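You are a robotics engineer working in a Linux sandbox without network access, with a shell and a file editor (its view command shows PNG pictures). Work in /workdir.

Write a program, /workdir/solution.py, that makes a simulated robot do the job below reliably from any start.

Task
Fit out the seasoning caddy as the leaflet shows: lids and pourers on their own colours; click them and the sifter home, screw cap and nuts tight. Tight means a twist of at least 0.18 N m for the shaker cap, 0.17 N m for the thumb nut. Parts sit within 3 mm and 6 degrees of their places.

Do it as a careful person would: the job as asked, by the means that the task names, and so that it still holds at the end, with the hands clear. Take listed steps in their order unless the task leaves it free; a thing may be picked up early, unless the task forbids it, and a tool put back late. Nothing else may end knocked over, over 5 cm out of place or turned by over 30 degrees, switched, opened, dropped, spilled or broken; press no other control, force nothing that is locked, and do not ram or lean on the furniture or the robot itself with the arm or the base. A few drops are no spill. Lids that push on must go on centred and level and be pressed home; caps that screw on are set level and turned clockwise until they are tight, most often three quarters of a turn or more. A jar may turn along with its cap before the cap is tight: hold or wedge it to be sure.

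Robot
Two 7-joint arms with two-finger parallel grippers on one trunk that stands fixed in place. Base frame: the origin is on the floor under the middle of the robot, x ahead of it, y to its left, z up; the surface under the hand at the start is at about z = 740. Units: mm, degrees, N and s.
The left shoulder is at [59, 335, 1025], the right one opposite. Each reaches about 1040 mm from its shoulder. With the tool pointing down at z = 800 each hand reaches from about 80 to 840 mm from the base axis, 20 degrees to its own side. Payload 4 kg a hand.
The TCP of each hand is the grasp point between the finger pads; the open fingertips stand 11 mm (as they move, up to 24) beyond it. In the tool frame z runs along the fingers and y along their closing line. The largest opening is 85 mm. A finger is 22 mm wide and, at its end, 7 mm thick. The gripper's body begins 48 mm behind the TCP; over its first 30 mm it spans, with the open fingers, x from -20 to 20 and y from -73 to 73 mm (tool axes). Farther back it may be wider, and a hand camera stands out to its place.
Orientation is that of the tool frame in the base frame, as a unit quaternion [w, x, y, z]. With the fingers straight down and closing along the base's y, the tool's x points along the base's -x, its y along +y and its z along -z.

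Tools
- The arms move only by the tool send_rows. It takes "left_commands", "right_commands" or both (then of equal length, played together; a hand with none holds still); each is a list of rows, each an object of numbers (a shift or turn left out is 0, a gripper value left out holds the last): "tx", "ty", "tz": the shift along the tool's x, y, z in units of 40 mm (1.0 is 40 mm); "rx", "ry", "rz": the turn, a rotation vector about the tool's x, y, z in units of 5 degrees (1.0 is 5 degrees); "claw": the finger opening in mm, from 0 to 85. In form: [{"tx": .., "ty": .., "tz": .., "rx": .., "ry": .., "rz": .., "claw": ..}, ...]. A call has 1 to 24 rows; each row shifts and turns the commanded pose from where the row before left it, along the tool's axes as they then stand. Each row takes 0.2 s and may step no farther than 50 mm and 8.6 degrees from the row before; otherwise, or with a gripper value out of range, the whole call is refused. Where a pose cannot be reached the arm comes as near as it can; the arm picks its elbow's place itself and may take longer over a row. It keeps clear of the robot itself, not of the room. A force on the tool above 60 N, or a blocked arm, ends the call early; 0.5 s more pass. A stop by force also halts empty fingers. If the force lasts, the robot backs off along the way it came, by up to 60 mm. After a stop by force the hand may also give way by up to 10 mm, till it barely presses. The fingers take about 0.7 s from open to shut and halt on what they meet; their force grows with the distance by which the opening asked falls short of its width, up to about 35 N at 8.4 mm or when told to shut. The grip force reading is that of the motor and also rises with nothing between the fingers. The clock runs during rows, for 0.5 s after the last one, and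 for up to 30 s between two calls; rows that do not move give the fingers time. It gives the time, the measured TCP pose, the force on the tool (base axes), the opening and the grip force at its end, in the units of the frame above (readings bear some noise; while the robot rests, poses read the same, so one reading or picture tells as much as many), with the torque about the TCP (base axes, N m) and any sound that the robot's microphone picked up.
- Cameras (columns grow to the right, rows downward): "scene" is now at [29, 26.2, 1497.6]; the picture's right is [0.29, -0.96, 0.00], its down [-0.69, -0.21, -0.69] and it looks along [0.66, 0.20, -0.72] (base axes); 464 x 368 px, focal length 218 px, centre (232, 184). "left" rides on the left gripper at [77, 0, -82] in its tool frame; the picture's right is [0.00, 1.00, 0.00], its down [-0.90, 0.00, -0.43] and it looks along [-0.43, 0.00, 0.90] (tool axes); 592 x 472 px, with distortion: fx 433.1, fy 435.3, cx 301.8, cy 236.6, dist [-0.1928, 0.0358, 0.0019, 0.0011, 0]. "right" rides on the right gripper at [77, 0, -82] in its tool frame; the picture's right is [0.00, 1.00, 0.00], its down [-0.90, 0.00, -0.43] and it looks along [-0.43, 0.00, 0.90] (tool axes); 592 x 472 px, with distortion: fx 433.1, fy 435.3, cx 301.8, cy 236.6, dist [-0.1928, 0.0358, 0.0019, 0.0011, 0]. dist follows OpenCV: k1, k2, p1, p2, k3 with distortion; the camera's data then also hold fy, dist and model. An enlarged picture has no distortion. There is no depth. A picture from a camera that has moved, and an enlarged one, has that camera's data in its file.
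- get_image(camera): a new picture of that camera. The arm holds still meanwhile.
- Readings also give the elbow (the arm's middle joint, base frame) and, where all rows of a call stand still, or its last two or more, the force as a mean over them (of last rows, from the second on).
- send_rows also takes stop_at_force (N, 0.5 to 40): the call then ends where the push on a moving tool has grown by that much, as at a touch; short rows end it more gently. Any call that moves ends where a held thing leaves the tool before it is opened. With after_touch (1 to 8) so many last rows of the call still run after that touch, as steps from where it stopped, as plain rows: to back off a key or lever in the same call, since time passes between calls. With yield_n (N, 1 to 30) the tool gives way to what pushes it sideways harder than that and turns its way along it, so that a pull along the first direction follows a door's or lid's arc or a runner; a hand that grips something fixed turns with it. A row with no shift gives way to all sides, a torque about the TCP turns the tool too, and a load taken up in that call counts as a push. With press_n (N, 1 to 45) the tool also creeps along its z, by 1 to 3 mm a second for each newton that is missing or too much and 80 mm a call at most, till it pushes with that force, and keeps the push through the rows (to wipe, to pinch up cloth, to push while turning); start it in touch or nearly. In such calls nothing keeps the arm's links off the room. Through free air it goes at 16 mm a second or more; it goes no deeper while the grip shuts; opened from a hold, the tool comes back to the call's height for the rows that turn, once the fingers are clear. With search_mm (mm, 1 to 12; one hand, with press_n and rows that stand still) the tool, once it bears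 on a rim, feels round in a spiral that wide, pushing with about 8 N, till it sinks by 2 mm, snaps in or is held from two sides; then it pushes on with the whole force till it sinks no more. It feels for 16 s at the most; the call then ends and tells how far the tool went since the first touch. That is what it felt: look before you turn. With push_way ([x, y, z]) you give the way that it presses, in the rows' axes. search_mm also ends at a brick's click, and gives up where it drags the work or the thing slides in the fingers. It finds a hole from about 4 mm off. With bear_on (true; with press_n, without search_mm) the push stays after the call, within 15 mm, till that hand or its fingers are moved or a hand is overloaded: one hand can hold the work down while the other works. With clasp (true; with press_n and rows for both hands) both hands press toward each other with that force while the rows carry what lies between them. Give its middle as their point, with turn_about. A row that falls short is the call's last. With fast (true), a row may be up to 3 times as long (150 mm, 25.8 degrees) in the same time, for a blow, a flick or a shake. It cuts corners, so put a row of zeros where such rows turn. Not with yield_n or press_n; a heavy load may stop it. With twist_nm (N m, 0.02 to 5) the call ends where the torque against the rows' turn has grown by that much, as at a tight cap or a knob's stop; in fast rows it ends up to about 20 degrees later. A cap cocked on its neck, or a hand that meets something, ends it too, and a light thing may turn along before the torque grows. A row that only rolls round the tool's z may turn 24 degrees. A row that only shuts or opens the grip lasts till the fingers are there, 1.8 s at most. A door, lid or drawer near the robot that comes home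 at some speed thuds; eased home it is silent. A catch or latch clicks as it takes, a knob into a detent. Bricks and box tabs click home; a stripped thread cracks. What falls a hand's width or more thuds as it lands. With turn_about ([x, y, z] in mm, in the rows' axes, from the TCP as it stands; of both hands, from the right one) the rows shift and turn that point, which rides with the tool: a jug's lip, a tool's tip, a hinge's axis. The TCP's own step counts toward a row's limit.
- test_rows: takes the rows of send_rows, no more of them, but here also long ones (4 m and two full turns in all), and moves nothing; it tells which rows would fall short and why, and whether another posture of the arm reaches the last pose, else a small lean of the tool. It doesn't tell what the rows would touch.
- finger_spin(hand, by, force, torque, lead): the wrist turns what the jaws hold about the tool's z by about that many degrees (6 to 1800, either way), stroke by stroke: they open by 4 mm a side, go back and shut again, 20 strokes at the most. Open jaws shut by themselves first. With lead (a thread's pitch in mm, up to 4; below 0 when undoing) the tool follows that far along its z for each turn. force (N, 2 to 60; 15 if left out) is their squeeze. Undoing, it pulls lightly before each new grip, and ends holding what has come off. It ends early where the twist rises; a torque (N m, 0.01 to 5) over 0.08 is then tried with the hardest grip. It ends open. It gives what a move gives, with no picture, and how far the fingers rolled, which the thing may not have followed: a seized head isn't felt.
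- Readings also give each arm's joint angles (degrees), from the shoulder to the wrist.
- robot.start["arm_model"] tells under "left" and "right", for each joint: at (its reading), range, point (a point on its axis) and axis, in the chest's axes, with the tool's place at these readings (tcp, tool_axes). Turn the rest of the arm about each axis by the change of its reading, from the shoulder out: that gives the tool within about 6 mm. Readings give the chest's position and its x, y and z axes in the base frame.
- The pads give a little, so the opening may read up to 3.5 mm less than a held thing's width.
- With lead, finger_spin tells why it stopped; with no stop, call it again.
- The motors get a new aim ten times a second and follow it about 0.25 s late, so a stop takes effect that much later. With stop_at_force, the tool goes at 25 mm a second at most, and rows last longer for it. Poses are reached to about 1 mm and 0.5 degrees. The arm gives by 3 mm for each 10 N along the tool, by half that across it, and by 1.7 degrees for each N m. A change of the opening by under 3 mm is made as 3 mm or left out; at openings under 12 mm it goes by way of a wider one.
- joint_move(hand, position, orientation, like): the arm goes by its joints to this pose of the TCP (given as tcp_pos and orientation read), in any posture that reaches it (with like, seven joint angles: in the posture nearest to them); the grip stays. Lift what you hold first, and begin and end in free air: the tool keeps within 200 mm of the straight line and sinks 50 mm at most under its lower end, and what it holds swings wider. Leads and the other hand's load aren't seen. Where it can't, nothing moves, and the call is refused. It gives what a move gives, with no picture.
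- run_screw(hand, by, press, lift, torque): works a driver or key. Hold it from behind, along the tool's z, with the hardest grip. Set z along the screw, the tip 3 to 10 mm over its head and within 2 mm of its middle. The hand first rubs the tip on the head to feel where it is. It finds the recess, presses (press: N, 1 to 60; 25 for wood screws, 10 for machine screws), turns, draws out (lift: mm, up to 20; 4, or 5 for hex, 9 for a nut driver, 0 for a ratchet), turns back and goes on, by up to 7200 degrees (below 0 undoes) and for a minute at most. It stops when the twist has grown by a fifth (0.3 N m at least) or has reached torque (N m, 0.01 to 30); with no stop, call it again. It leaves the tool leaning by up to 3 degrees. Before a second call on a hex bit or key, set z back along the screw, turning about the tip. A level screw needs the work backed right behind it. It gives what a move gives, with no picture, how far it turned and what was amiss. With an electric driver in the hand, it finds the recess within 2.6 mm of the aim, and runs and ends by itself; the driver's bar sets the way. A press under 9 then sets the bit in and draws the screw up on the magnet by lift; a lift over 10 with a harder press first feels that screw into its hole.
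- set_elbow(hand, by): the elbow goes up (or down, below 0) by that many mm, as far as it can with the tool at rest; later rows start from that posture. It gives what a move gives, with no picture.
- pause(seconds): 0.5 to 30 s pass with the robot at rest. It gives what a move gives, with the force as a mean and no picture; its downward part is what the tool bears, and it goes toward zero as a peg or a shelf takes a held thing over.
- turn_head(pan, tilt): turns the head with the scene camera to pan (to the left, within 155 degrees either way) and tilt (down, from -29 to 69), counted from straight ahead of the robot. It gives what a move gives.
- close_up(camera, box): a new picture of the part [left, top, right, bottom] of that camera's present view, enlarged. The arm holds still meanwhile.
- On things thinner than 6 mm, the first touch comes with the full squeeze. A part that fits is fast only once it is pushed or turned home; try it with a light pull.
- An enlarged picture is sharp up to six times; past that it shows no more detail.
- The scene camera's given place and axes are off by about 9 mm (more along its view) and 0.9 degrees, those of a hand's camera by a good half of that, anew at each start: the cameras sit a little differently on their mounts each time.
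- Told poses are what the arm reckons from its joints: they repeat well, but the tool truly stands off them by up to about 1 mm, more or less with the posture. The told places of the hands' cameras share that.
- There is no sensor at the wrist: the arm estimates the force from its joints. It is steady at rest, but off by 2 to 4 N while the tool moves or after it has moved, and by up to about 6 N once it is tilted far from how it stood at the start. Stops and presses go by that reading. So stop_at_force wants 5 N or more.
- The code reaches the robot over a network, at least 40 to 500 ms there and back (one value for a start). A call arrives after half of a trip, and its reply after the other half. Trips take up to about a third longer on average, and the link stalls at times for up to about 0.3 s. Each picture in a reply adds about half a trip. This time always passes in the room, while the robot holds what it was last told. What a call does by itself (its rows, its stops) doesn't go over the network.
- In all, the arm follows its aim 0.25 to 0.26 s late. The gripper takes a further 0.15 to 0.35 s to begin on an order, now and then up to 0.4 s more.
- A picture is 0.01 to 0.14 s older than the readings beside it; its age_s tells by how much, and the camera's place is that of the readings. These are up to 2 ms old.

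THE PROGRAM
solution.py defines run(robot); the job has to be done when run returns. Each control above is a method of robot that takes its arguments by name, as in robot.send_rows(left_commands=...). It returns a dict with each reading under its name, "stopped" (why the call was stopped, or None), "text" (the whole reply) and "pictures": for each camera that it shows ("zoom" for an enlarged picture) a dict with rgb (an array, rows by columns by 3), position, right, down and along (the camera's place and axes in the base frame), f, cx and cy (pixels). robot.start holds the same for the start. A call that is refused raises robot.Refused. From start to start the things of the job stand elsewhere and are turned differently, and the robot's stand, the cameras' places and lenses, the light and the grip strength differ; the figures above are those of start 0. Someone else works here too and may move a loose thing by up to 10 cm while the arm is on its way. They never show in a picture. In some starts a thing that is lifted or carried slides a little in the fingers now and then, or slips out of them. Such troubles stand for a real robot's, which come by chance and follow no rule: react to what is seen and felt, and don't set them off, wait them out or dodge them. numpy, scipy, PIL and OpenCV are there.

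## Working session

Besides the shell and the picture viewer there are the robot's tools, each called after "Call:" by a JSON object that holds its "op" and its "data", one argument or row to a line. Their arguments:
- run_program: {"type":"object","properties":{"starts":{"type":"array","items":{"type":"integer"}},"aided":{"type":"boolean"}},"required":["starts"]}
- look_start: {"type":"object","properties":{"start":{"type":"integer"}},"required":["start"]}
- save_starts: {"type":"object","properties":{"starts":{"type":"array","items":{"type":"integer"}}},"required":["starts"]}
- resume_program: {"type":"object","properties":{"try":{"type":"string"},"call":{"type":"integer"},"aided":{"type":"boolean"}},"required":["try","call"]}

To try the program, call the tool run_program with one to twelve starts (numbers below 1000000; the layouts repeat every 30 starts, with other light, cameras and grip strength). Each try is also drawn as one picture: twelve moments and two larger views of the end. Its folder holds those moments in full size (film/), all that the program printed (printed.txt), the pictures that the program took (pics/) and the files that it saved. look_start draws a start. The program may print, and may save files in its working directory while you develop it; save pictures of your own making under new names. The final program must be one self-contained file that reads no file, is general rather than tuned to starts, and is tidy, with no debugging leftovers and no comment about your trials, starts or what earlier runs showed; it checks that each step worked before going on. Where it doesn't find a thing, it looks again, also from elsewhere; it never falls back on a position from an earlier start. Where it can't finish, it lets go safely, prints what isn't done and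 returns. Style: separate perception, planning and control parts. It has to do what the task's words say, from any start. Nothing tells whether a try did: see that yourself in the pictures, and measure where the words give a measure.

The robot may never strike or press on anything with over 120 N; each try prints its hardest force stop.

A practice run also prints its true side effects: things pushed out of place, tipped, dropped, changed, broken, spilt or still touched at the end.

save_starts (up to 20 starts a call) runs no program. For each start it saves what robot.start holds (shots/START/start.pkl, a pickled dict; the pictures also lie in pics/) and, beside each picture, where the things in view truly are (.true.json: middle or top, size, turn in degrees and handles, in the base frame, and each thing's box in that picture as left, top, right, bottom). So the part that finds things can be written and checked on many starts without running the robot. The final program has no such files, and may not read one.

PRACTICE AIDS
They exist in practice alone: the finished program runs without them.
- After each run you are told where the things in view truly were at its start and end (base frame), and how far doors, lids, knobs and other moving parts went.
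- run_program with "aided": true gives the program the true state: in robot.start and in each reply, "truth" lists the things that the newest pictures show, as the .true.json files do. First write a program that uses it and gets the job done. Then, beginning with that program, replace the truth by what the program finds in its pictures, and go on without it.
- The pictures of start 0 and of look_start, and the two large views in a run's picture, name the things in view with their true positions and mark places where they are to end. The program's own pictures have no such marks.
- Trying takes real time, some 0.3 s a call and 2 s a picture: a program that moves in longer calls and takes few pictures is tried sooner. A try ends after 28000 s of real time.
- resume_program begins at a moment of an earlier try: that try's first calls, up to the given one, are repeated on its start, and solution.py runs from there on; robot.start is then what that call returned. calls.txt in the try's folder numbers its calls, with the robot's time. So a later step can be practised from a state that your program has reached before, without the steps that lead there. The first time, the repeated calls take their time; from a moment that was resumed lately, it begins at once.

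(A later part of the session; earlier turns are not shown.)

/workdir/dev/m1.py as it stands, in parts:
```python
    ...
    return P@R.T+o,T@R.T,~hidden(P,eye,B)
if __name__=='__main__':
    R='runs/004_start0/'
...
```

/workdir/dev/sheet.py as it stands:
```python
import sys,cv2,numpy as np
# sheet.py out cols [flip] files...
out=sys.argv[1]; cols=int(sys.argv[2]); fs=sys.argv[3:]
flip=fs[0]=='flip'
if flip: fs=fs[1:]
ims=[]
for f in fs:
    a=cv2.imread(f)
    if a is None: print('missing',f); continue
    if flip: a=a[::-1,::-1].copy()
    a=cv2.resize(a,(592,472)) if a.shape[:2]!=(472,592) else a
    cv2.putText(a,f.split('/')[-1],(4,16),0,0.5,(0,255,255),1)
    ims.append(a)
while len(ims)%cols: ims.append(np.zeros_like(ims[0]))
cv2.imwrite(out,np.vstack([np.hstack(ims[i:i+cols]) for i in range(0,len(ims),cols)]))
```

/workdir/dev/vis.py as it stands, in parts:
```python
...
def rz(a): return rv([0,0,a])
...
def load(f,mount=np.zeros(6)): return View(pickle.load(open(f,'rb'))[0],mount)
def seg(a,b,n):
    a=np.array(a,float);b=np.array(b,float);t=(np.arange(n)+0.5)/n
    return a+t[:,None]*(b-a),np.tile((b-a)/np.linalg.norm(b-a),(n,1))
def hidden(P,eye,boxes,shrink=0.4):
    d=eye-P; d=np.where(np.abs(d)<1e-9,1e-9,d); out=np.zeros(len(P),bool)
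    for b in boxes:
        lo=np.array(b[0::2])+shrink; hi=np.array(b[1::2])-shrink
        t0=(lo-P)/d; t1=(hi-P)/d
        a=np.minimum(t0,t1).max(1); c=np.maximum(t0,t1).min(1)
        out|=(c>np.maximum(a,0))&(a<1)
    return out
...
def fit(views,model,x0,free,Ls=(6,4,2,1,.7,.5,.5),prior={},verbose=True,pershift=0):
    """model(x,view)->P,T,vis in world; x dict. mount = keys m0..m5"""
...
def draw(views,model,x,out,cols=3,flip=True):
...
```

Call:
{"op": "run_program", "data": {
  "starts": [0],
  "aided": true
}}

```text
start 0: the program ran to its end; ended at 101 s after 95 calls; force stops 0; side effects: none; picture: runs/006_start0/film.png
truly, at the start (base frame, mm): caddy tray middle [569.0, 213.0, 764.0], turned -77.0 degrees; long divider middle [667.0, 448.0, 767.0], turned -10.0 degrees; short divider middle [674.0, 489.0, 767.0], turned -10.0 degrees; short divider middle [681.0, 530.0, 767.0], turned -10.0 degrees; salt pot middle [760.0, -166.0, 772.0], turned -76.0 degrees; sugar pot middle [672.0, -22.0, 772.0], turned -107.0 degrees; pepper pot middle [667.0, -162.0, 772.0], turned -92.0 degrees; soy cruet middle [894.0, -70.0, 785.0], turned -65.0 degrees; vinegar cruet middle [792.0, -46.0, 785.0], turned -69.0 degrees; chilli shaker middle [855.0, -211.0, 780.0], turned -56.0 degrees; carrying handle middle [770.0, 208.0, 801.0], turned -92.0 degrees; pot lid middle [589.0, -120.0, 753.0], turned -82.0 degrees; pot lid middle [609.0, -255.0, 753.0], turned -69.0 degrees; pot lid middle [590.0, -25.0, 753.0], turned -85.0 degrees; pourer middle [529.0, -40.0, 755.0], turned -84.0 degrees; pourer middle [455.0, -93.0, 755.0], turned -104.0 degrees
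truly, at the end (base frame, mm): caddy tray middle [569.0, 213.0, 764.0], turned -77.0 degrees; long divider middle [667.0, 448.0, 767.0], turned -10.0 degrees; short divider middle [674.0, 489.0, 767.0], turned -10.0 degrees; short divider middle [681.0, 530.0, 767.0], turned -10.0 degrees; salt pot middle [760.0, -166.0, 772.0], turned -76.0 degrees; sugar pot middle [672.0, -22.0, 772.0], turned -107.0 degrees; pepper pot middle [667.0, -162.0, 772.0], turned -92.0 degrees; soy cruet middle [894.0, -70.0, 785.0], turned -65.0 degrees; vinegar cruet middle [792.0, -46.0, 785.0], turned -69.0 degrees; chilli shaker middle [855.0, -211.0, 780.0], turned -56.0 degrees; carrying handle middle [770.0, 208.0, 801.0], turned -92.0 degrees; pot lid middle [589.0, -120.0, 753.0], turned -82.0 degrees; pot lid middle [609.0, -255.0, 753.0], turned -69.0 degrees; pot lid middle [590.0, -25.0, 753.0], turned -85.0 degrees; pourer middle [529.0, -40.0, 755.0], turned -84.0 degrees; pourer middle [455.0, -93.0, 755.0], turned -104.0 degrees
.3 -0.6 -1.1] [-0.22 -0.13  0.21] t 45.7 F [-1.4, 1.1, 0.5] J [ 10.  54. -14.  18.  11. 108. 155.]
go left [469.3 514.5 874.9] err [-1.  -1.3  0.2] [ 0.06 -0.17  0.02] t 50.4 F [0.0, 0.5, 2.3] J [  8.  23.  37. 137.  38. -15. 133.]
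go left [642.  517.2 927. ] err [-1.6 -0.8 -0.2] [0.24 0.05 0.28] t 54.8 F [-1.3, 2.1, -0.7] J [-9. 49. 10. 54.  3. 80. 75.]
go left [569.3 578.8 943.2] err [-1.3 -1.7  0. ] [-0.02  0.    0.29] t 59.5 F [-0.8, 2.2, 2.2] J [-14.  26.  20. 101. -24.  32.  28.]
go left [ 500.  450. 1000.] err [-0.9 -2.3 -0.2] [0. 0. 0.] t 65.1 F [0.8, 2.6, 0.3] J [-21.  22.  -8.  87.   3.  70. 132.]
go right [ 435.4   79.4 1028.1] err [ 0.3 -0.5  0.8] [-0.09  0.23 -0.2 ] t 69.7 F [-2.8, 0.2, 3.0] J [ 52.  12.   4. 125. -15. -12.  12.]
go right [ 388.3  181.1 1031.9] err [ 0.1 -0.   0.6] [ 0.17  0.25 -0.02] t 74.7 F [-0.8, 1.1, 0.2] J [ 68.  35.   9.  61.   6.  74. 128.]
go right [384.7 -14.5 852.9] err [-0.8 -0.5  0.1] [0.25 0.34 0.13] t 77.6 F [-0.8, 1.1, 0.8] J [ 99.  40.  40. 122.  46.  23.  59.]
go right [444.7 -94.5 850.9] err [-0.4 -0.3 -0.1] [0.15 0.35 0.09] t 79.1 F [-0.4, 1.2, 0.9] J [ 95.  44.  57. 130.  59.   2.  57.]
go right [ 522.7 -136.5  872.9] err [-0.3 -0.2  0.1] [0.03 0.25 0.05] t 80.8 F [-1.9, 0.5, 0.3] J [ 81.  41.  57. 126.  66.  -3.  63.]
go right [647.7 -20.5 887.9] err [-0.5  0.6 -1. ] [-0.13  0.37 -0.14] t 82.7 F [-1.5, -0.6, 1.5] J [52. 44. 17. 90. 46. 28. 90.]
go right [ 710.7 -185.5  887.9] err [-1.5 -0.3 -0.7] [0.2  0.24 0.24] t 84.5 F [-1.0, 1.8, -0.2] J [34. 40. 18. 98. 54. 12. 97.]
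go right [ 440.7 -107.1  842.9] err [-0.9  0.2 -0.6] [-0.07 -0.31  0.14] t 87.1 F [2.4, 1.0, 0.3] J [71. 47. 24. 98. 26. 57. 51.]
go right [469.9 -40.  900.1] err [-0.1  0.4  0.2] [ 0.14 -0.17 -0.07] t 91.4 F [-0.7, 0.8, 1.9] J [ 90.  34.  55. 119. -12.  14. -36.]
go right [ 529.9 -120.   898.1] err [-0.8  0.1  0.5] [-0.03 -0.17  0.11] t 93.0 F [-1.4, 0.2, 1.2] J [ 67.  29.  43. 121.  -8.   6. -25.]
go right [ 607.9 -162.   920.1] err [-0.6 -0.2 -0.6] [-0.11 -0.02 -0.03] t 94.5 F [0.0, 1.1, 0.3] J [ 46.  29.  31. 110.  -7.  12. -17.]
go right [674.6 -88.7 940.9] err [-0.6 -0.8 -0.6] [-0.19  0.07  0.03] t 96.7 F [-2.6, 0.0, 0.2] J [ 26.  33.   5. 113.   1. -21.  -4.]
go right [ 737.6 -253.7  940.9] err [-1.3  0.8 -0.3] [-0.04  0.09  0.24] t 98.5 F [-1.1, 1.4, 0.5] J [-14.  38. -19. 106.  34. -16. -12.]
go right [ 454.9 -234.   890.1] err [-1.4  0.5  0.2] [ 0.07 -0.17 -0.22] t 100.9 F [-0.7, 0.4, 0.1] J [ 50.  16.  33. 142. -22. -10.   1.]
```

```bash
cd /workdir; R=$(ls -d runs/*|tail -1); echo $R; head -16 $R/printed.txt; python3 dev/sheet.py tmp/a.png 3 flip $R/c0_{cap,nut}.png $R/c1_{cap,nutb}.png $R/sift{0,1}.png $R/leaf_a.png $R/rcal{0,1}.png
```

```text
runs/006_start0
go left [569. 213. 960.] err [ 0.4  0.3 -0.5] [0.23 0.04 0.04] t 1.4 F [-0.9, -0.1, 1.3] J [ -4.  36. -29.  77.  18.  72. 133.]
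go left [569. 213. 960.] err [-0.2 -0.1  0.4] [-0.09  0.07  0.36] t 4.8 F [-0.6, 1.3, 0.2] J [ 8. 33. -8. 77.  4. 70. 53.]
go left [569. 213. 960.] err [ 0.2 -0.4  0.5] [-0.04  0.23  0.28] t 8.2 F [0.4, 1.5, -0.1] J [ 20.  33.  13.  78.  -8.  70. -27.]
go left [569. 213. 960.] err [ 0.1  0.2 -0.1] [-0.04 -0.25  0.11] t 11.5 F [-1.5, 2.3, 1.7] J [  33.   35.   36.   79.  -21.   72. -106.]
go left [569.  363.1 932.3] err [-0.1 -0.4  0.9] [ 0.01 -0.02 -0.08] t 13.5 F [1.5, 1.1, 1.8] J [ -5.  38.  22.  81. -37.  78. -53.]
go left [536.5 213.  987.2] err [ 0.3 -0.4  0.6] [ 0.02 -0.07 -0.11] t 18.2 F [-1.9, 0.7, 0.2] J [ 29.  13.  13. 109.   7.  34. -22.]
go left [569.   62.9 932.3] err [-0.6  0.4  0.4] [0.08 0.08 0.02] t 22.9 F [-2.6, 0.6, -0.1] J [37. 54. -4. 48. 22. 95. 50.]
go left [572.8 231.4 889.7] err [ 0.2 -0.7 -0.4] [ 0.41 -0.05 -0.1 ] t 26.3 F [1.2, 1.1, 1.5] J [  4.  38. -11.  84.   8.  59.  63.]
go left [489.2 143.9 895.7] err [ 0.1  0.8 -0.1] [-0.15 -0.02  0.08] t 31.1 F [-2.0, 0.8, 2.4] J [ 18.  26. -21. 110.  41.  41.  93.]
go left [831.4 130.  991.8] err [-30.1   1.9  -8. ] [ 0.03 -0.51  1.51] t 35.5 F [-1.1, 0.6, 1.0] J [ 16.  69. -27.   2.  32.  94. 162.]
go left [552.8 169.7 965.4] err [-0.7 -0.6 -0.1] [ 0.01  0.06 -0.13] t 39.4 F [-0.6, -0.3, 2.1] J [ 32.  18.   1. 112.  48.  30. 101.]
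go left [ 672.9   92.3 1030.9] err [-0.4 -0.8 -0.3] [0.07 0.31 0.17] t 42.6 F [-2.0, -0.2, 0.7] J [ 27.  51.  -2.  32.  16.  94. 103.]
go left [ 684.9  193.  1062.1] err [-0.3 -0.6 -1.1] [-0.22 -0.13  0.21] t 45.7 F [-1.4, 1.1, 0.5] J [ 10.  54. -14.  18.  11. 108. 155.]
go left [469.3 514.5 874.9] err [-1.  -1.3  0.2] [ 0.06 -0.17  0.02] t 50.4 F [0.0, 0.5, 2.3] J [  8.  23.  37. 137.  38. -15. 133.]
go left [642.  517.2 927. ] err [-1.6 -0.8 -0.2] [0.24 0.05 0.28] t 54.8 F [-1.3, 2.1, -0.7] J [-9. 49. 10. 54.  3. 80. 75.]
go left [569.3 578.8 943.2] err [-1.3 -1.7  0. ] [-0.02  0.    0.29] t 59.5 F [-0.8, 2.2, 2.2] J [-14.  26.  20. 101. -24.  32.  28.]
```

View /workdir/tmp/a.png

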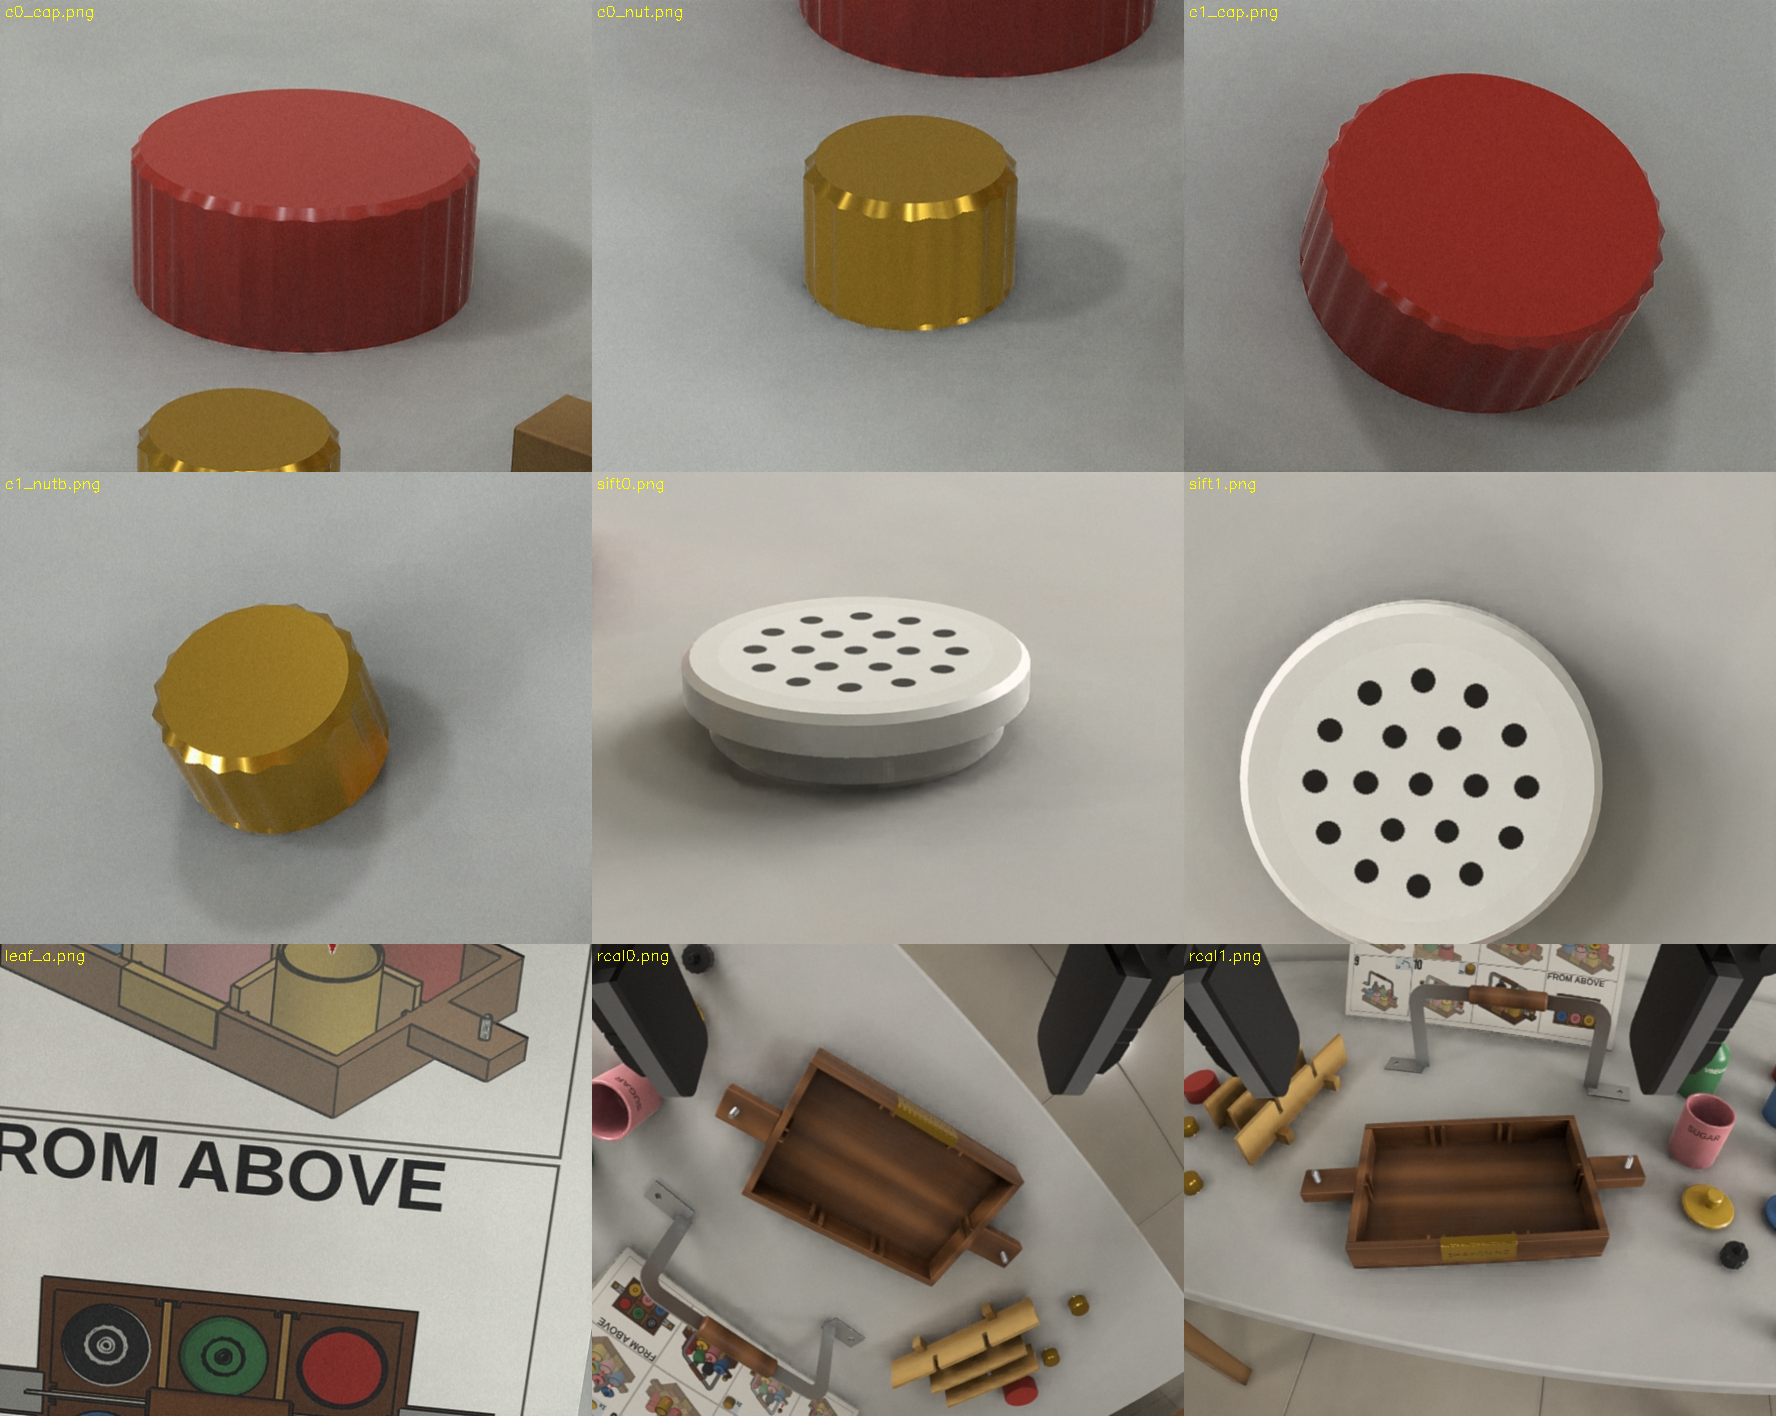

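```bash
cd /workdir; cat > dev/m2.py <<'E'
import sys; sys.path.insert(0,'dev')
from vis import *
X,Y,Z=np.eye(3)
def edge(a,b,n1,n2,n,bev,eye):
    P,T=seg(a,b,n); n1=np.array(n1,float);n2=np.array(n2,float)
    C=P-bev*(n1+n2); d=eye-C; a1=d@n1; a2=d@n2
    both=(a1>0)&(a2>0)
    m=np.abs(a2)[:,None]*n1+np.abs(a1)[:,None]*n2
    m=np.where(both[:,None],n1+n2,m); m/=np.linalg.norm(m,axis=1,keepdims=True)
    return C+bev*m,T,((a1>0)|(a2>0)),both
def tray(x,v):
    g=type('o',(),x); S=[];B=[]
    R=rz(g.yaw); o=np.array([g.x,g.y,g.z]); eye=(v.p-o)@R
    Lo,Wo,Li,Wi,H,F,Ew,El,He,Eb=g.Lo,g.Wo,g.Li,g.Wi,g.H,g.F,g.Ew,g.El,g.He,g.Eb
    E=lambda a,b,n1,n2,n,bev=g.bv:S.append(edge(a,b,n1,n2,n,bev,eye))
    for s in (1,-1):
        B+=[(-Lo,Lo,*sorted((s*Wi,s*Wo)),0,H),(*sorted((s*Li,s*Lo)),-Wo,Wo,0,H),(*sorted((s*Lo,s*El)),-Ew,Ew,Eb,He)]
        for t in (1,-1):
            E((t*(35 if s<0 else 0),s*Wo,H),(t*Lo,s*Wo,H),Z,s*Y,20);E((t*45,s*Wi,H),(t*Li,s*Wi,H),Z,-s*Y,20)
            E((s*Lo,t*Ew,H),(s*Lo,t*Wo,H),Z,s*X,20);E((s*Li,t*10,H),(s*Li,t*Wi,H),Z,-s*X,20)
            E((s*Lo,t*Ew,He),(s*(El-2),t*Ew,He),Z,t*Y,15,g.be);E((s*Lo,t*Ew,Eb),(s*(El-2),t*Ew,Eb),-Z,t*Y,10,g.be);E((s*Lo,t*Wo,2),(s*Lo,t*Wo,H-2),s*X,t*Y,8)
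            E((t*35,s*Wo,0),(t*Lo,s*Wo,0),-Z,s*Y,20);E((s*Lo,t*Ew,0),(s*Lo,t*Wo,0),-Z,s*X,10)
            E((t*45,s*Wi,F),(t*Li,s*Wi,F),Z,-s*Y,10,0);E((s*Li,t*10,F),(s*Li,t*Wi,F),Z,-s*X,10,0)
            E((s*(Li-g.Rd),t*g.R1,F+1),(s*(Li-g.Rd),t*g.R1,H-6),-s*X,-t*Y,6,0);E((s*(Li-g.Rd),t*g.R2,F+1),(s*(Li-g.Rd),t*g.R2,H-6),-s*X,t*Y,6,0)
            for k in (1,-1):
                E((t*g.Rx+k*g.R1,s*(Wi-g.Rd),F+1),(t*g.Rx+k*g.R1,s*(Wi-g.Rd),H-6),-s*Y,-k*X,6,0);E((t*g.Rx+k*g.R2,s*(Wi-g.Rd),F+1),(t*g.Rx+k*g.R2,s*(Wi-g.Rd),H-6),-s*Y,k*X,6,0)
        E((s*El,-Ew+2,He),(s*El,Ew-2,He),Z,s*X,12,g.be);E((s*El,-Ew+2,Eb),(s*El,Ew-2,Eb),-Z,s*X,6,g.be)
    B+=[(-Lo,Lo,-Wo,Wo,0,F)]
    for s in (1,-1):
        c=np.array([s*g.Sx,0,0]); d=(eye-c)[:2]; d=d/np.linalg.norm(d); n=np.array([-d[1],d[0],0])
        for t in (1,-1): S+=[(*seg(c+t*n*g.Sr+[0,0,He+1],c+t*n*g.Sr+[0,0,g.Sz-2],8),np.ones(8,bool),np.zeros(8,bool))]
        a=np.arctan2(-d[1],-d[0])+np.linspace(-.7,.7,6); S+=[(c+np.stack([np.cos(a)*(g.Sr-.7),np.sin(a)*(g.Sr-.7),a*0+g.Sz],1),np.stack([-np.sin(a),np.cos(a),a*0],1),np.ones(6,bool),np.zeros(6,bool))]
    P=np.vstack([s[0] for s in S]);T=np.vstack([s[1] for s in S]);V=np.concatenate([s[2] for s in S]);C=np.concatenate([s[3] for s in S])
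    return P@R.T+o,T@R.T,V&~hidden(P,eye,B,.6)
if __name__=='__main__':
    R='runs/006_start0/'
    vs=[];wide=[]
    for k in range(9):
        for s in ['','_a','_b','_c'][:1 if k<4 else 4]:
            v=load(R+'cal%d%s.pkl'%(k,s)); v.group=k; vs.append(v)
            if not s: wide.append(v)
    x=dict(x=568,y=214,z=740,yaw=-77,Lo=113,Wo=78,Li=105,Wi=70,H=34,F=6,Ew=16,El=166,He=34,Eb=22,Sx=152,Sr=3,Sz=48,bv=.8,be=1.2,Rd=4,R1=3.5,R2=7.5,Rx=36,m0=0,m1=0,m2=7,m3=0.5,m4=-0.5,m5=-0.25)
    M=['m%d'%i for i in range(6)]
    pr={**{k:(0,5) for k in M[:3]},**{k:(0,.5) for k in M[3:]},'Sr':(3,.01),'El':(166,.01)}
    x=fit(wide,tray,x,M+['x','y','yaw'],Ls=(4,3,2,1,1),prior=pr)
    x=fit(wide[:4],tray,x,M+['x','y','yaw'],Ls=(1,1),prior=pr)
    x=fit(wide,tray,x,M+['x','y','yaw','z'],Ls=(1,1),prior=pr)
    x=fit(vs,tray,x,list(x),Ls=(1.5,1,.7,.7,.5),pershift=0.4,prior=pr)
    draw([vs[i] for i in (5,6,7,13,14,15,17,21,23)],tray,x,'tmp/a.png')
    json.dump(x,open('tmp/calL.json','w'))
    rs=[load(R+'rcal%d.pkl'%k) for k in range(2)]
    y={**x,**{k:0 for k in M}}
    y=fit(rs,tray,y,M,Ls=(12,8,8,6,4,3,2,1,1),prior=pr)
    json.dump(y,open('tmp/calR.json','w'))
    for r in rs: fit([r],tray,y,M,Ls=(2,1,1),prior=pr)
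E
time python3 dev/m2.py
```

```text
n 5261 med 0.27 m0=-0.01(0.17) m1=0.32(0.17) m2=7.72(0.07) m3=0.41(0.03) m4=-0.36(0.03) m5=-0.34(0.04) x=568.05(0.03) y=214.40(0.03) yaw=-76.88(0.04)
n 2244 med 0.234 m0=0.04(0.79) m1=-0.32(0.40) m2=7.61(0.10) m3=0.28(0.08) m4=-0.40(0.23) m5=-0.21(0.45) x=567.99(0.04) y=214.36(0.05) yaw=-77.03(0.49)
n 5270 med 0.272 m0=-0.01(0.17) m1=0.55(0.18) m2=7.09(0.13) m3=0.40(0.03) m4=-0.36(0.03) m5=-0.28(0.04) x=568.02(0.03) y=214.39(0.03) yaw=-76.93(0.04) z=740.66(0.13)
n 7287 med 0.141 x=568.08(0.15) y=214.37(0.14) z=741.85(0.57) yaw=-76.85(0.08) Lo=112.96(0.10) Wo=77.94(0.08) Li=105.17(0.10) Wi=70.16(0.08) H=32.58(0.22) F=6.06(0.26) Ew=15.94(0.05) El=166.00(0.01) He=33.36(0.22) Eb=19.26(0.29) Sx=152.55(0.20) Sr=3.00(0.01) Sz=46.37(0.35) bv=-0.19(0.24) be=1.85(0.39) Rd=3.93(0.08) R1=3.47(0.04) R2=7.53(0.05) Rx=36.04(0.06) m0=-0.35(0.27) m1=0.76(0.35) m2=6.67(0.53) m3=0.43(0.03) m4=-0.31(0.05) m5=-0.36(0.07) s0_0=0.13(0.22) s0_1=-0.06(0.21) s0_2=0.11(0.22) s1_0=-0.09(0.19) s1_1=0.12(0.22) s1_2=0.07(0.23) s2_0=0.12(0.21) s2_1=-0.11(0.22) s2_2=-0.05(0.24) s3_0=0.07(0.23) s3_1=0.04(0.23) s3_2=-0.02(0.25) s4_0=-0.20(0.22) s4_1=0.22(0.28) s4_2=0.26(0.19) s5_0=0.14(0.29) s5_1=-0.06(0.21) s5_2=0.05(0.20) s6_0=-0.02(0.20) s6_1=0.13(0.26) s6_2=-0.31(0.19) s7_0=-0.27(0.20) s7_1=0.02(0.20) s7_2=-0.28(0.17) s8_0=0.12(0.22) s8_1=-0.29(0.20) s8_2=0.17(0.17)
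n 1328 med 0.217 m0=-3.26(0.79) m1=1.36(0.61) m2=10.51(0.20) m3=-0.14(0.08) m4=0.36(0.10) m5=-0.02(0.03)
n 668 med 0.181 m0=-2.44(1.15) m1=1.47(1.22) m2=10.61(0.34) m3=-0.14(0.16) m4=0.25(0.15) m5=0.01(0.06)
n 662 med 0.227 m0=-2.56(1.24) m1=1.62(0.90) m2=10.37(0.33) m3=-0.10(0.12) m4=0.28(0.16) m5=-0.04(0.05)
real	0m27.187s
user	0m27.738s
sys	0m0.168s
```

View /workdir/tmp/a.png

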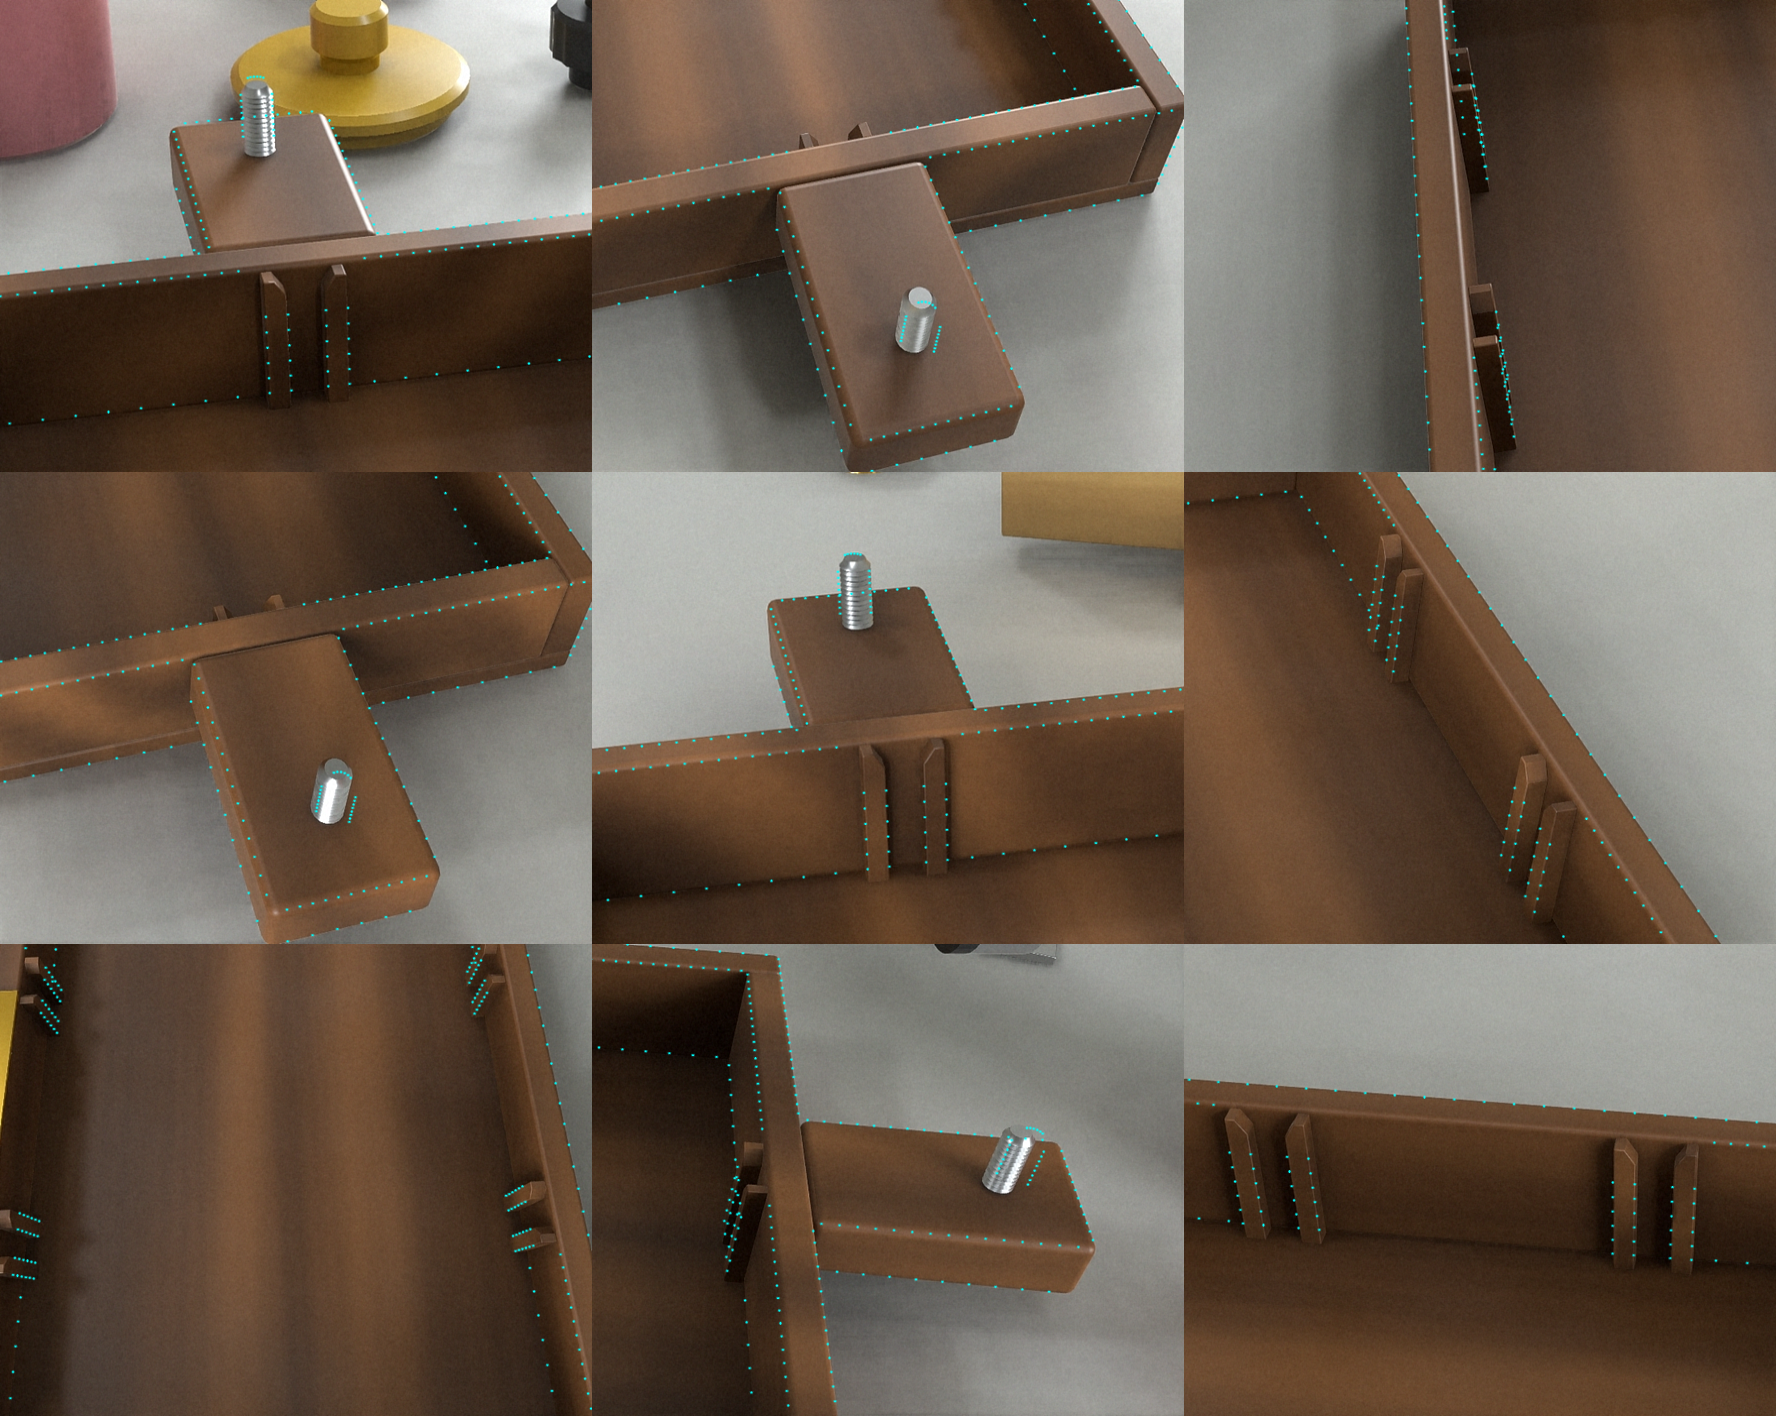

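```bash
cd /workdir; cat > dev/m3.py <<'E'
import sys; sys.path.insert(0,'dev')
from vis import *
from m2 import tray,edge,X,Y,Z
def revolve(prof,eye,n=60,skip=()):
    "prof: closed (r,z) from bottom axis, counter-clockwise (out, up, in)"
    prof=np.array(prof,float); a=(np.arange(n)+.5)*2*np.pi/n; a0=np.arctan2(eye[1],eye[0]); a=a+a0
    P=[];T=[]
    for i,(r,z) in enumerate(prof):
        if r>0 and i not in skip:
            P.append(np.stack([r*np.cos(a),r*np.sin(a),a*0+z],1));T.append(np.stack([-np.sin(a),np.cos(a),a*0],1))
    D=np.hypot(eye[0],eye[1]); V=[np.ones(len(p),bool) for p in P]
    for (r0,z0),(r1,z1) in zip(prof[:-1],prof[1:]):
        if z1-z0>2.01:
            k=(r1-r0)/(z1-z0); c=(r0+k*(eye[2]-z0))/D; ok=abs(c)<1; h=np.arccos(np.clip(c,-1,1))
            for s in (1,-1):
                u=np.array([np.cos(a0+s*h),np.sin(a0+s*h),0]); p,t=seg(u*r0+[0,0,z0],u*r1+[0,0,z1],10); P.append(p);T.append(t);V.append(np.full(10,ok))
        else:
            P.append(np.zeros((20,3)));T.append(np.tile(X,(20,1)));V.append(np.zeros(20,bool))
    P=np.vstack(P);T=np.vstack(T);V=np.concatenate(V)
    S=8; m=np.zeros((100*S,40*S),np.uint8); cv2.fillPoly(m,[np.round(np.vstack([prof*S+[0,S],[-5*S,prof[-1,1]*S+S],[-5*S,prof[0,1]*S+S]])).astype(np.int32)],1)
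    m=cv2.erode(m,np.ones((5,5),np.uint8))
    d=eye-P; d/=np.linalg.norm(d,axis=1,keepdims=True); Q=P[:,None]+d[:,None]*np.arange(.5,80,.7)[None,:,None]
    hid=m[np.clip((Q[...,2]*S+S).astype(int),0,799),np.clip((np.hypot(Q[...,0],Q[...,1])*S).astype(int),0,319)].any(1)
    return P,T,V&~hid
def mk(text,skip=()):
    def model(x,v):
        o=np.array([x['x'],x['y'],740+x.get('z',0)]); P,T,V=revolve(eval(text,{},dict(x)),v.p-o,skip=skip); return P+o,T,V
    return model
if __name__=='__main__':
    R='runs/006_start0/'; M=['m%d'%i for i in range(6)]
    cl=json.load(open('tmp/calL.json')); cr=json.load(open('tmp/calR.json'))
    ml=dict(zip(M,[0,.32,7.72,.41,-.36,-.34])); mr={k:cr[k] for k in M}; mr['m2']+=.9
    jobs=[('pour',mr,[R+'pour0.pkl',R+'pour1.pkl'],(529,-40),'[(0,0),(r0,0),(r1,z1),(r1,z2),(r2,z2),(r2,z3),(r3,z4),(r4,z4),(r5,z5),(0,z5)]',dict(r0=6.5,r1=8,z1=2,z2=8,r2=12.7,z3=19.5,r3=11.8,z4=21,r4=5,r5=3,z5=30)),
     ('lid',mr,[R+'lid0.pkl',R+'lid1.pkl'],(589,-120),'[(0,0),(r0,0),(r1,z1),(r1,z2),(r2,z2),(r2,z3),(r3,z4),(r4,z4),(r4,z5),(r5,z5),(r5,z6),(r6,z7),(0,z7)]',dict(r0=22.5,r1=24.7,z1=3,z2=7,r2=28,z3=9.5,r3=26,z4=11.5,r4=7,z5=15.5,r5=9,z6=24,r6=7.5,z7=25.5)),
     ('pot',mr,[R+'pot0.pkl',R+'pot1.pkl'],(667,-162),'[(0,0),(r0,0),(r1,2),(r1,z1),(r2,z1),(r3,z2),(r3,4),(0,4)]',dict(r0=26.5,r1=28,z1=64,r2=26.5,r3=25,z2=62.5)),
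     ('cruet',mr,[R+'cruet0.pkl',R+'cruet1.pkl'],(792,-46),'[(0,0),(r0,0),(r1,2),(r1,z1),(r2,z2),(r3,z3),(r3,z4),(r4,z4),(r5,z5),(r5,70),(0,70)]',dict(r0=25.5,r1=27,z1=62,r2=23,z2=71,r3=12,z3=80,z4=90,r4=9.5,r5=8,z5=88.5)),
     ('shaker',mr,[R+'shaker0.pkl',R+'shaker1.pkl'],(855,-211),'[(0,0),(r0,0),(r1,2),(r1,z1),(r2,z2),(r3,z2),(r3,z4),(r4,z4),(r5,z5),(r5,4),(0,4)]',dict(r0=25.5,r1=27,z1=64,r2=25.5,z2=66,r3=21.5,z4=80,r4=19.5,r5=18.3,z5=78.5)),
     ('sift',mr,[R+'sift0.pkl',R+'sift1.pkl'],(514,-234),'[(0,0),(r0,0),(r1,z1),(r1,z2),(r2,z2),(r2,z3),(r3,z4),(0,z4)]',dict(r0=16.5,r1=18.3,z1=3,z2=7,r2=21,z3=11,r3=20,z4=12)),
     ('cap',ml,[R+'c%d_cap.pkl'%i for i in range(3)],(682,622),'[(0,0),(r0,0),(r1,z1),(r2,z2),(0,z2)]',dict(r0=26,r1=26,z1=20.5,r2=25,z2=22)),
     ('nut',ml,[R+'c%d_nut.pkl'%i for i in range(3)],(606,592),'[(0,0),(r0,0),(r1,z1),(r2,z2),(0,z2)]',dict(r0=12,r1=12,z1=14.5,r2=11,z2=16))]
    ims=[]
    for nm,m,fs,xy,text,d in jobs:
        vs=[load(f) for f in fs]; model=mk(text); x=dict(x=xy[0],y=xy[1],z=0,**d,**m); print(nm)
        x=fit(vs,model,x,['x','y'],Ls=(8,6,4,4,3,2,2),verbose=False)
        x=fit(vs,model,x,['x','y','z'],Ls=(2,2,1.5),verbose=False)
        x=fit(vs,model,x,['x','y','z']+list(d),Ls=(1.5,1.5,1,1,.7,.5,.5),prior={k:(v,.5) for k,v in d.items()})
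        draw(vs[:2],model,x,'tmp/p_%s.png'%nm,cols=2); ims.append(cv2.imread('tmp/p_%s.png'%nm))
    g=np.vstack([np.hstack(ims[i:i+2]) for i in range(0,8,2)]); cv2.imwrite('tmp/a.png',cv2.resize(g,None,fx=.8,fy=.8,interpolation=cv2.INTER_AREA))
E
time python3 dev/m3.py
```

```text
pour
n 540 med 0.13 x=528.48(0.10) y=-38.36(0.06) z=-0.61(0.22) r0=6.37(0.28) r1=8.00(0.17) z1=1.61(0.25) z2=8.20(0.28) r2=12.57(0.08) z3=19.51(0.42) r3=12.25(0.13) z4=20.50(0.23) r4=4.96(0.10) r5=3.00(0.09) z5=30.53(0.22)
lid
n 663 med 0.085 x=588.65(0.06) y=-117.93(0.04) z=-0.78(0.20) r0=22.51(0.32) r1=24.73(0.47) z1=2.98(0.48) z2=6.73(0.30) r2=28.20(0.06) z3=9.07(0.23) r3=26.10(0.10) z4=11.12(0.27) r4=7.01(0.32) z5=15.50(0.26) r5=9.09(0.06) z6=24.49(0.24) r6=7.56(0.07) z7=26.09(0.22)
pot
n 461 med 0.103 x=666.07(0.06) y=-160.43(0.05) z=0.07(0.25) r0=26.68(0.32) r1=28.12(0.06) z1=63.93(0.25) r2=25.94(0.07) r3=25.10(0.07) z2=62.82(0.26)
cruet
n 576 med 0.072 x=790.96(0.09) y=-44.21(0.05) z=0.65(0.25) r0=25.50(0.50) r1=27.21(0.09) z1=62.04(0.39) r2=23.46(0.24) z2=71.35(0.37) r3=12.05(0.07) z3=79.91(0.29) z4=89.63(0.25) r4=9.33(0.08) r5=8.23(0.06) z5=88.62(0.25)
shaker
n 539 med 0.117 x=854.58(0.10) y=-208.68(0.05) z=1.18(0.27) r0=25.50(0.50) r1=27.14(0.09) z1=64.45(0.30) r2=25.60(0.10) z2=66.80(0.28) r3=21.49(0.08) z4=79.27(0.27) r4=19.58(0.09) r5=18.81(0.08) z5=78.00(0.28)
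sift
n 377 med 0.072 x=519.35(0.09) y=-238.12(0.08) z=-1.39(0.23) r0=16.31(0.28) r1=18.59(0.22) z1=2.43(0.29) z2=7.07(0.24) r2=21.57(0.07) z3=11.12(0.24) r3=20.53(0.09) z4=12.17(0.23)
cap
n 410 med 0.129 x=682.46(0.07) y=621.55(0.07) z=-0.06(0.14) r0=25.65(0.09) r1=25.76(0.08) z1=20.54(0.20) r2=25.44(0.09) z2=21.54(0.18)
nut
n 432 med 0.125 x=607.89(0.07) y=590.72(0.07) z=0.09(0.16) r0=12.19(0.11) r1=12.25(0.07) z1=14.60(0.21) r2=10.97(0.08) z2=15.96(0.17)
real	0m8.219s
user	0m8.326s
sys	0m0.140s
```

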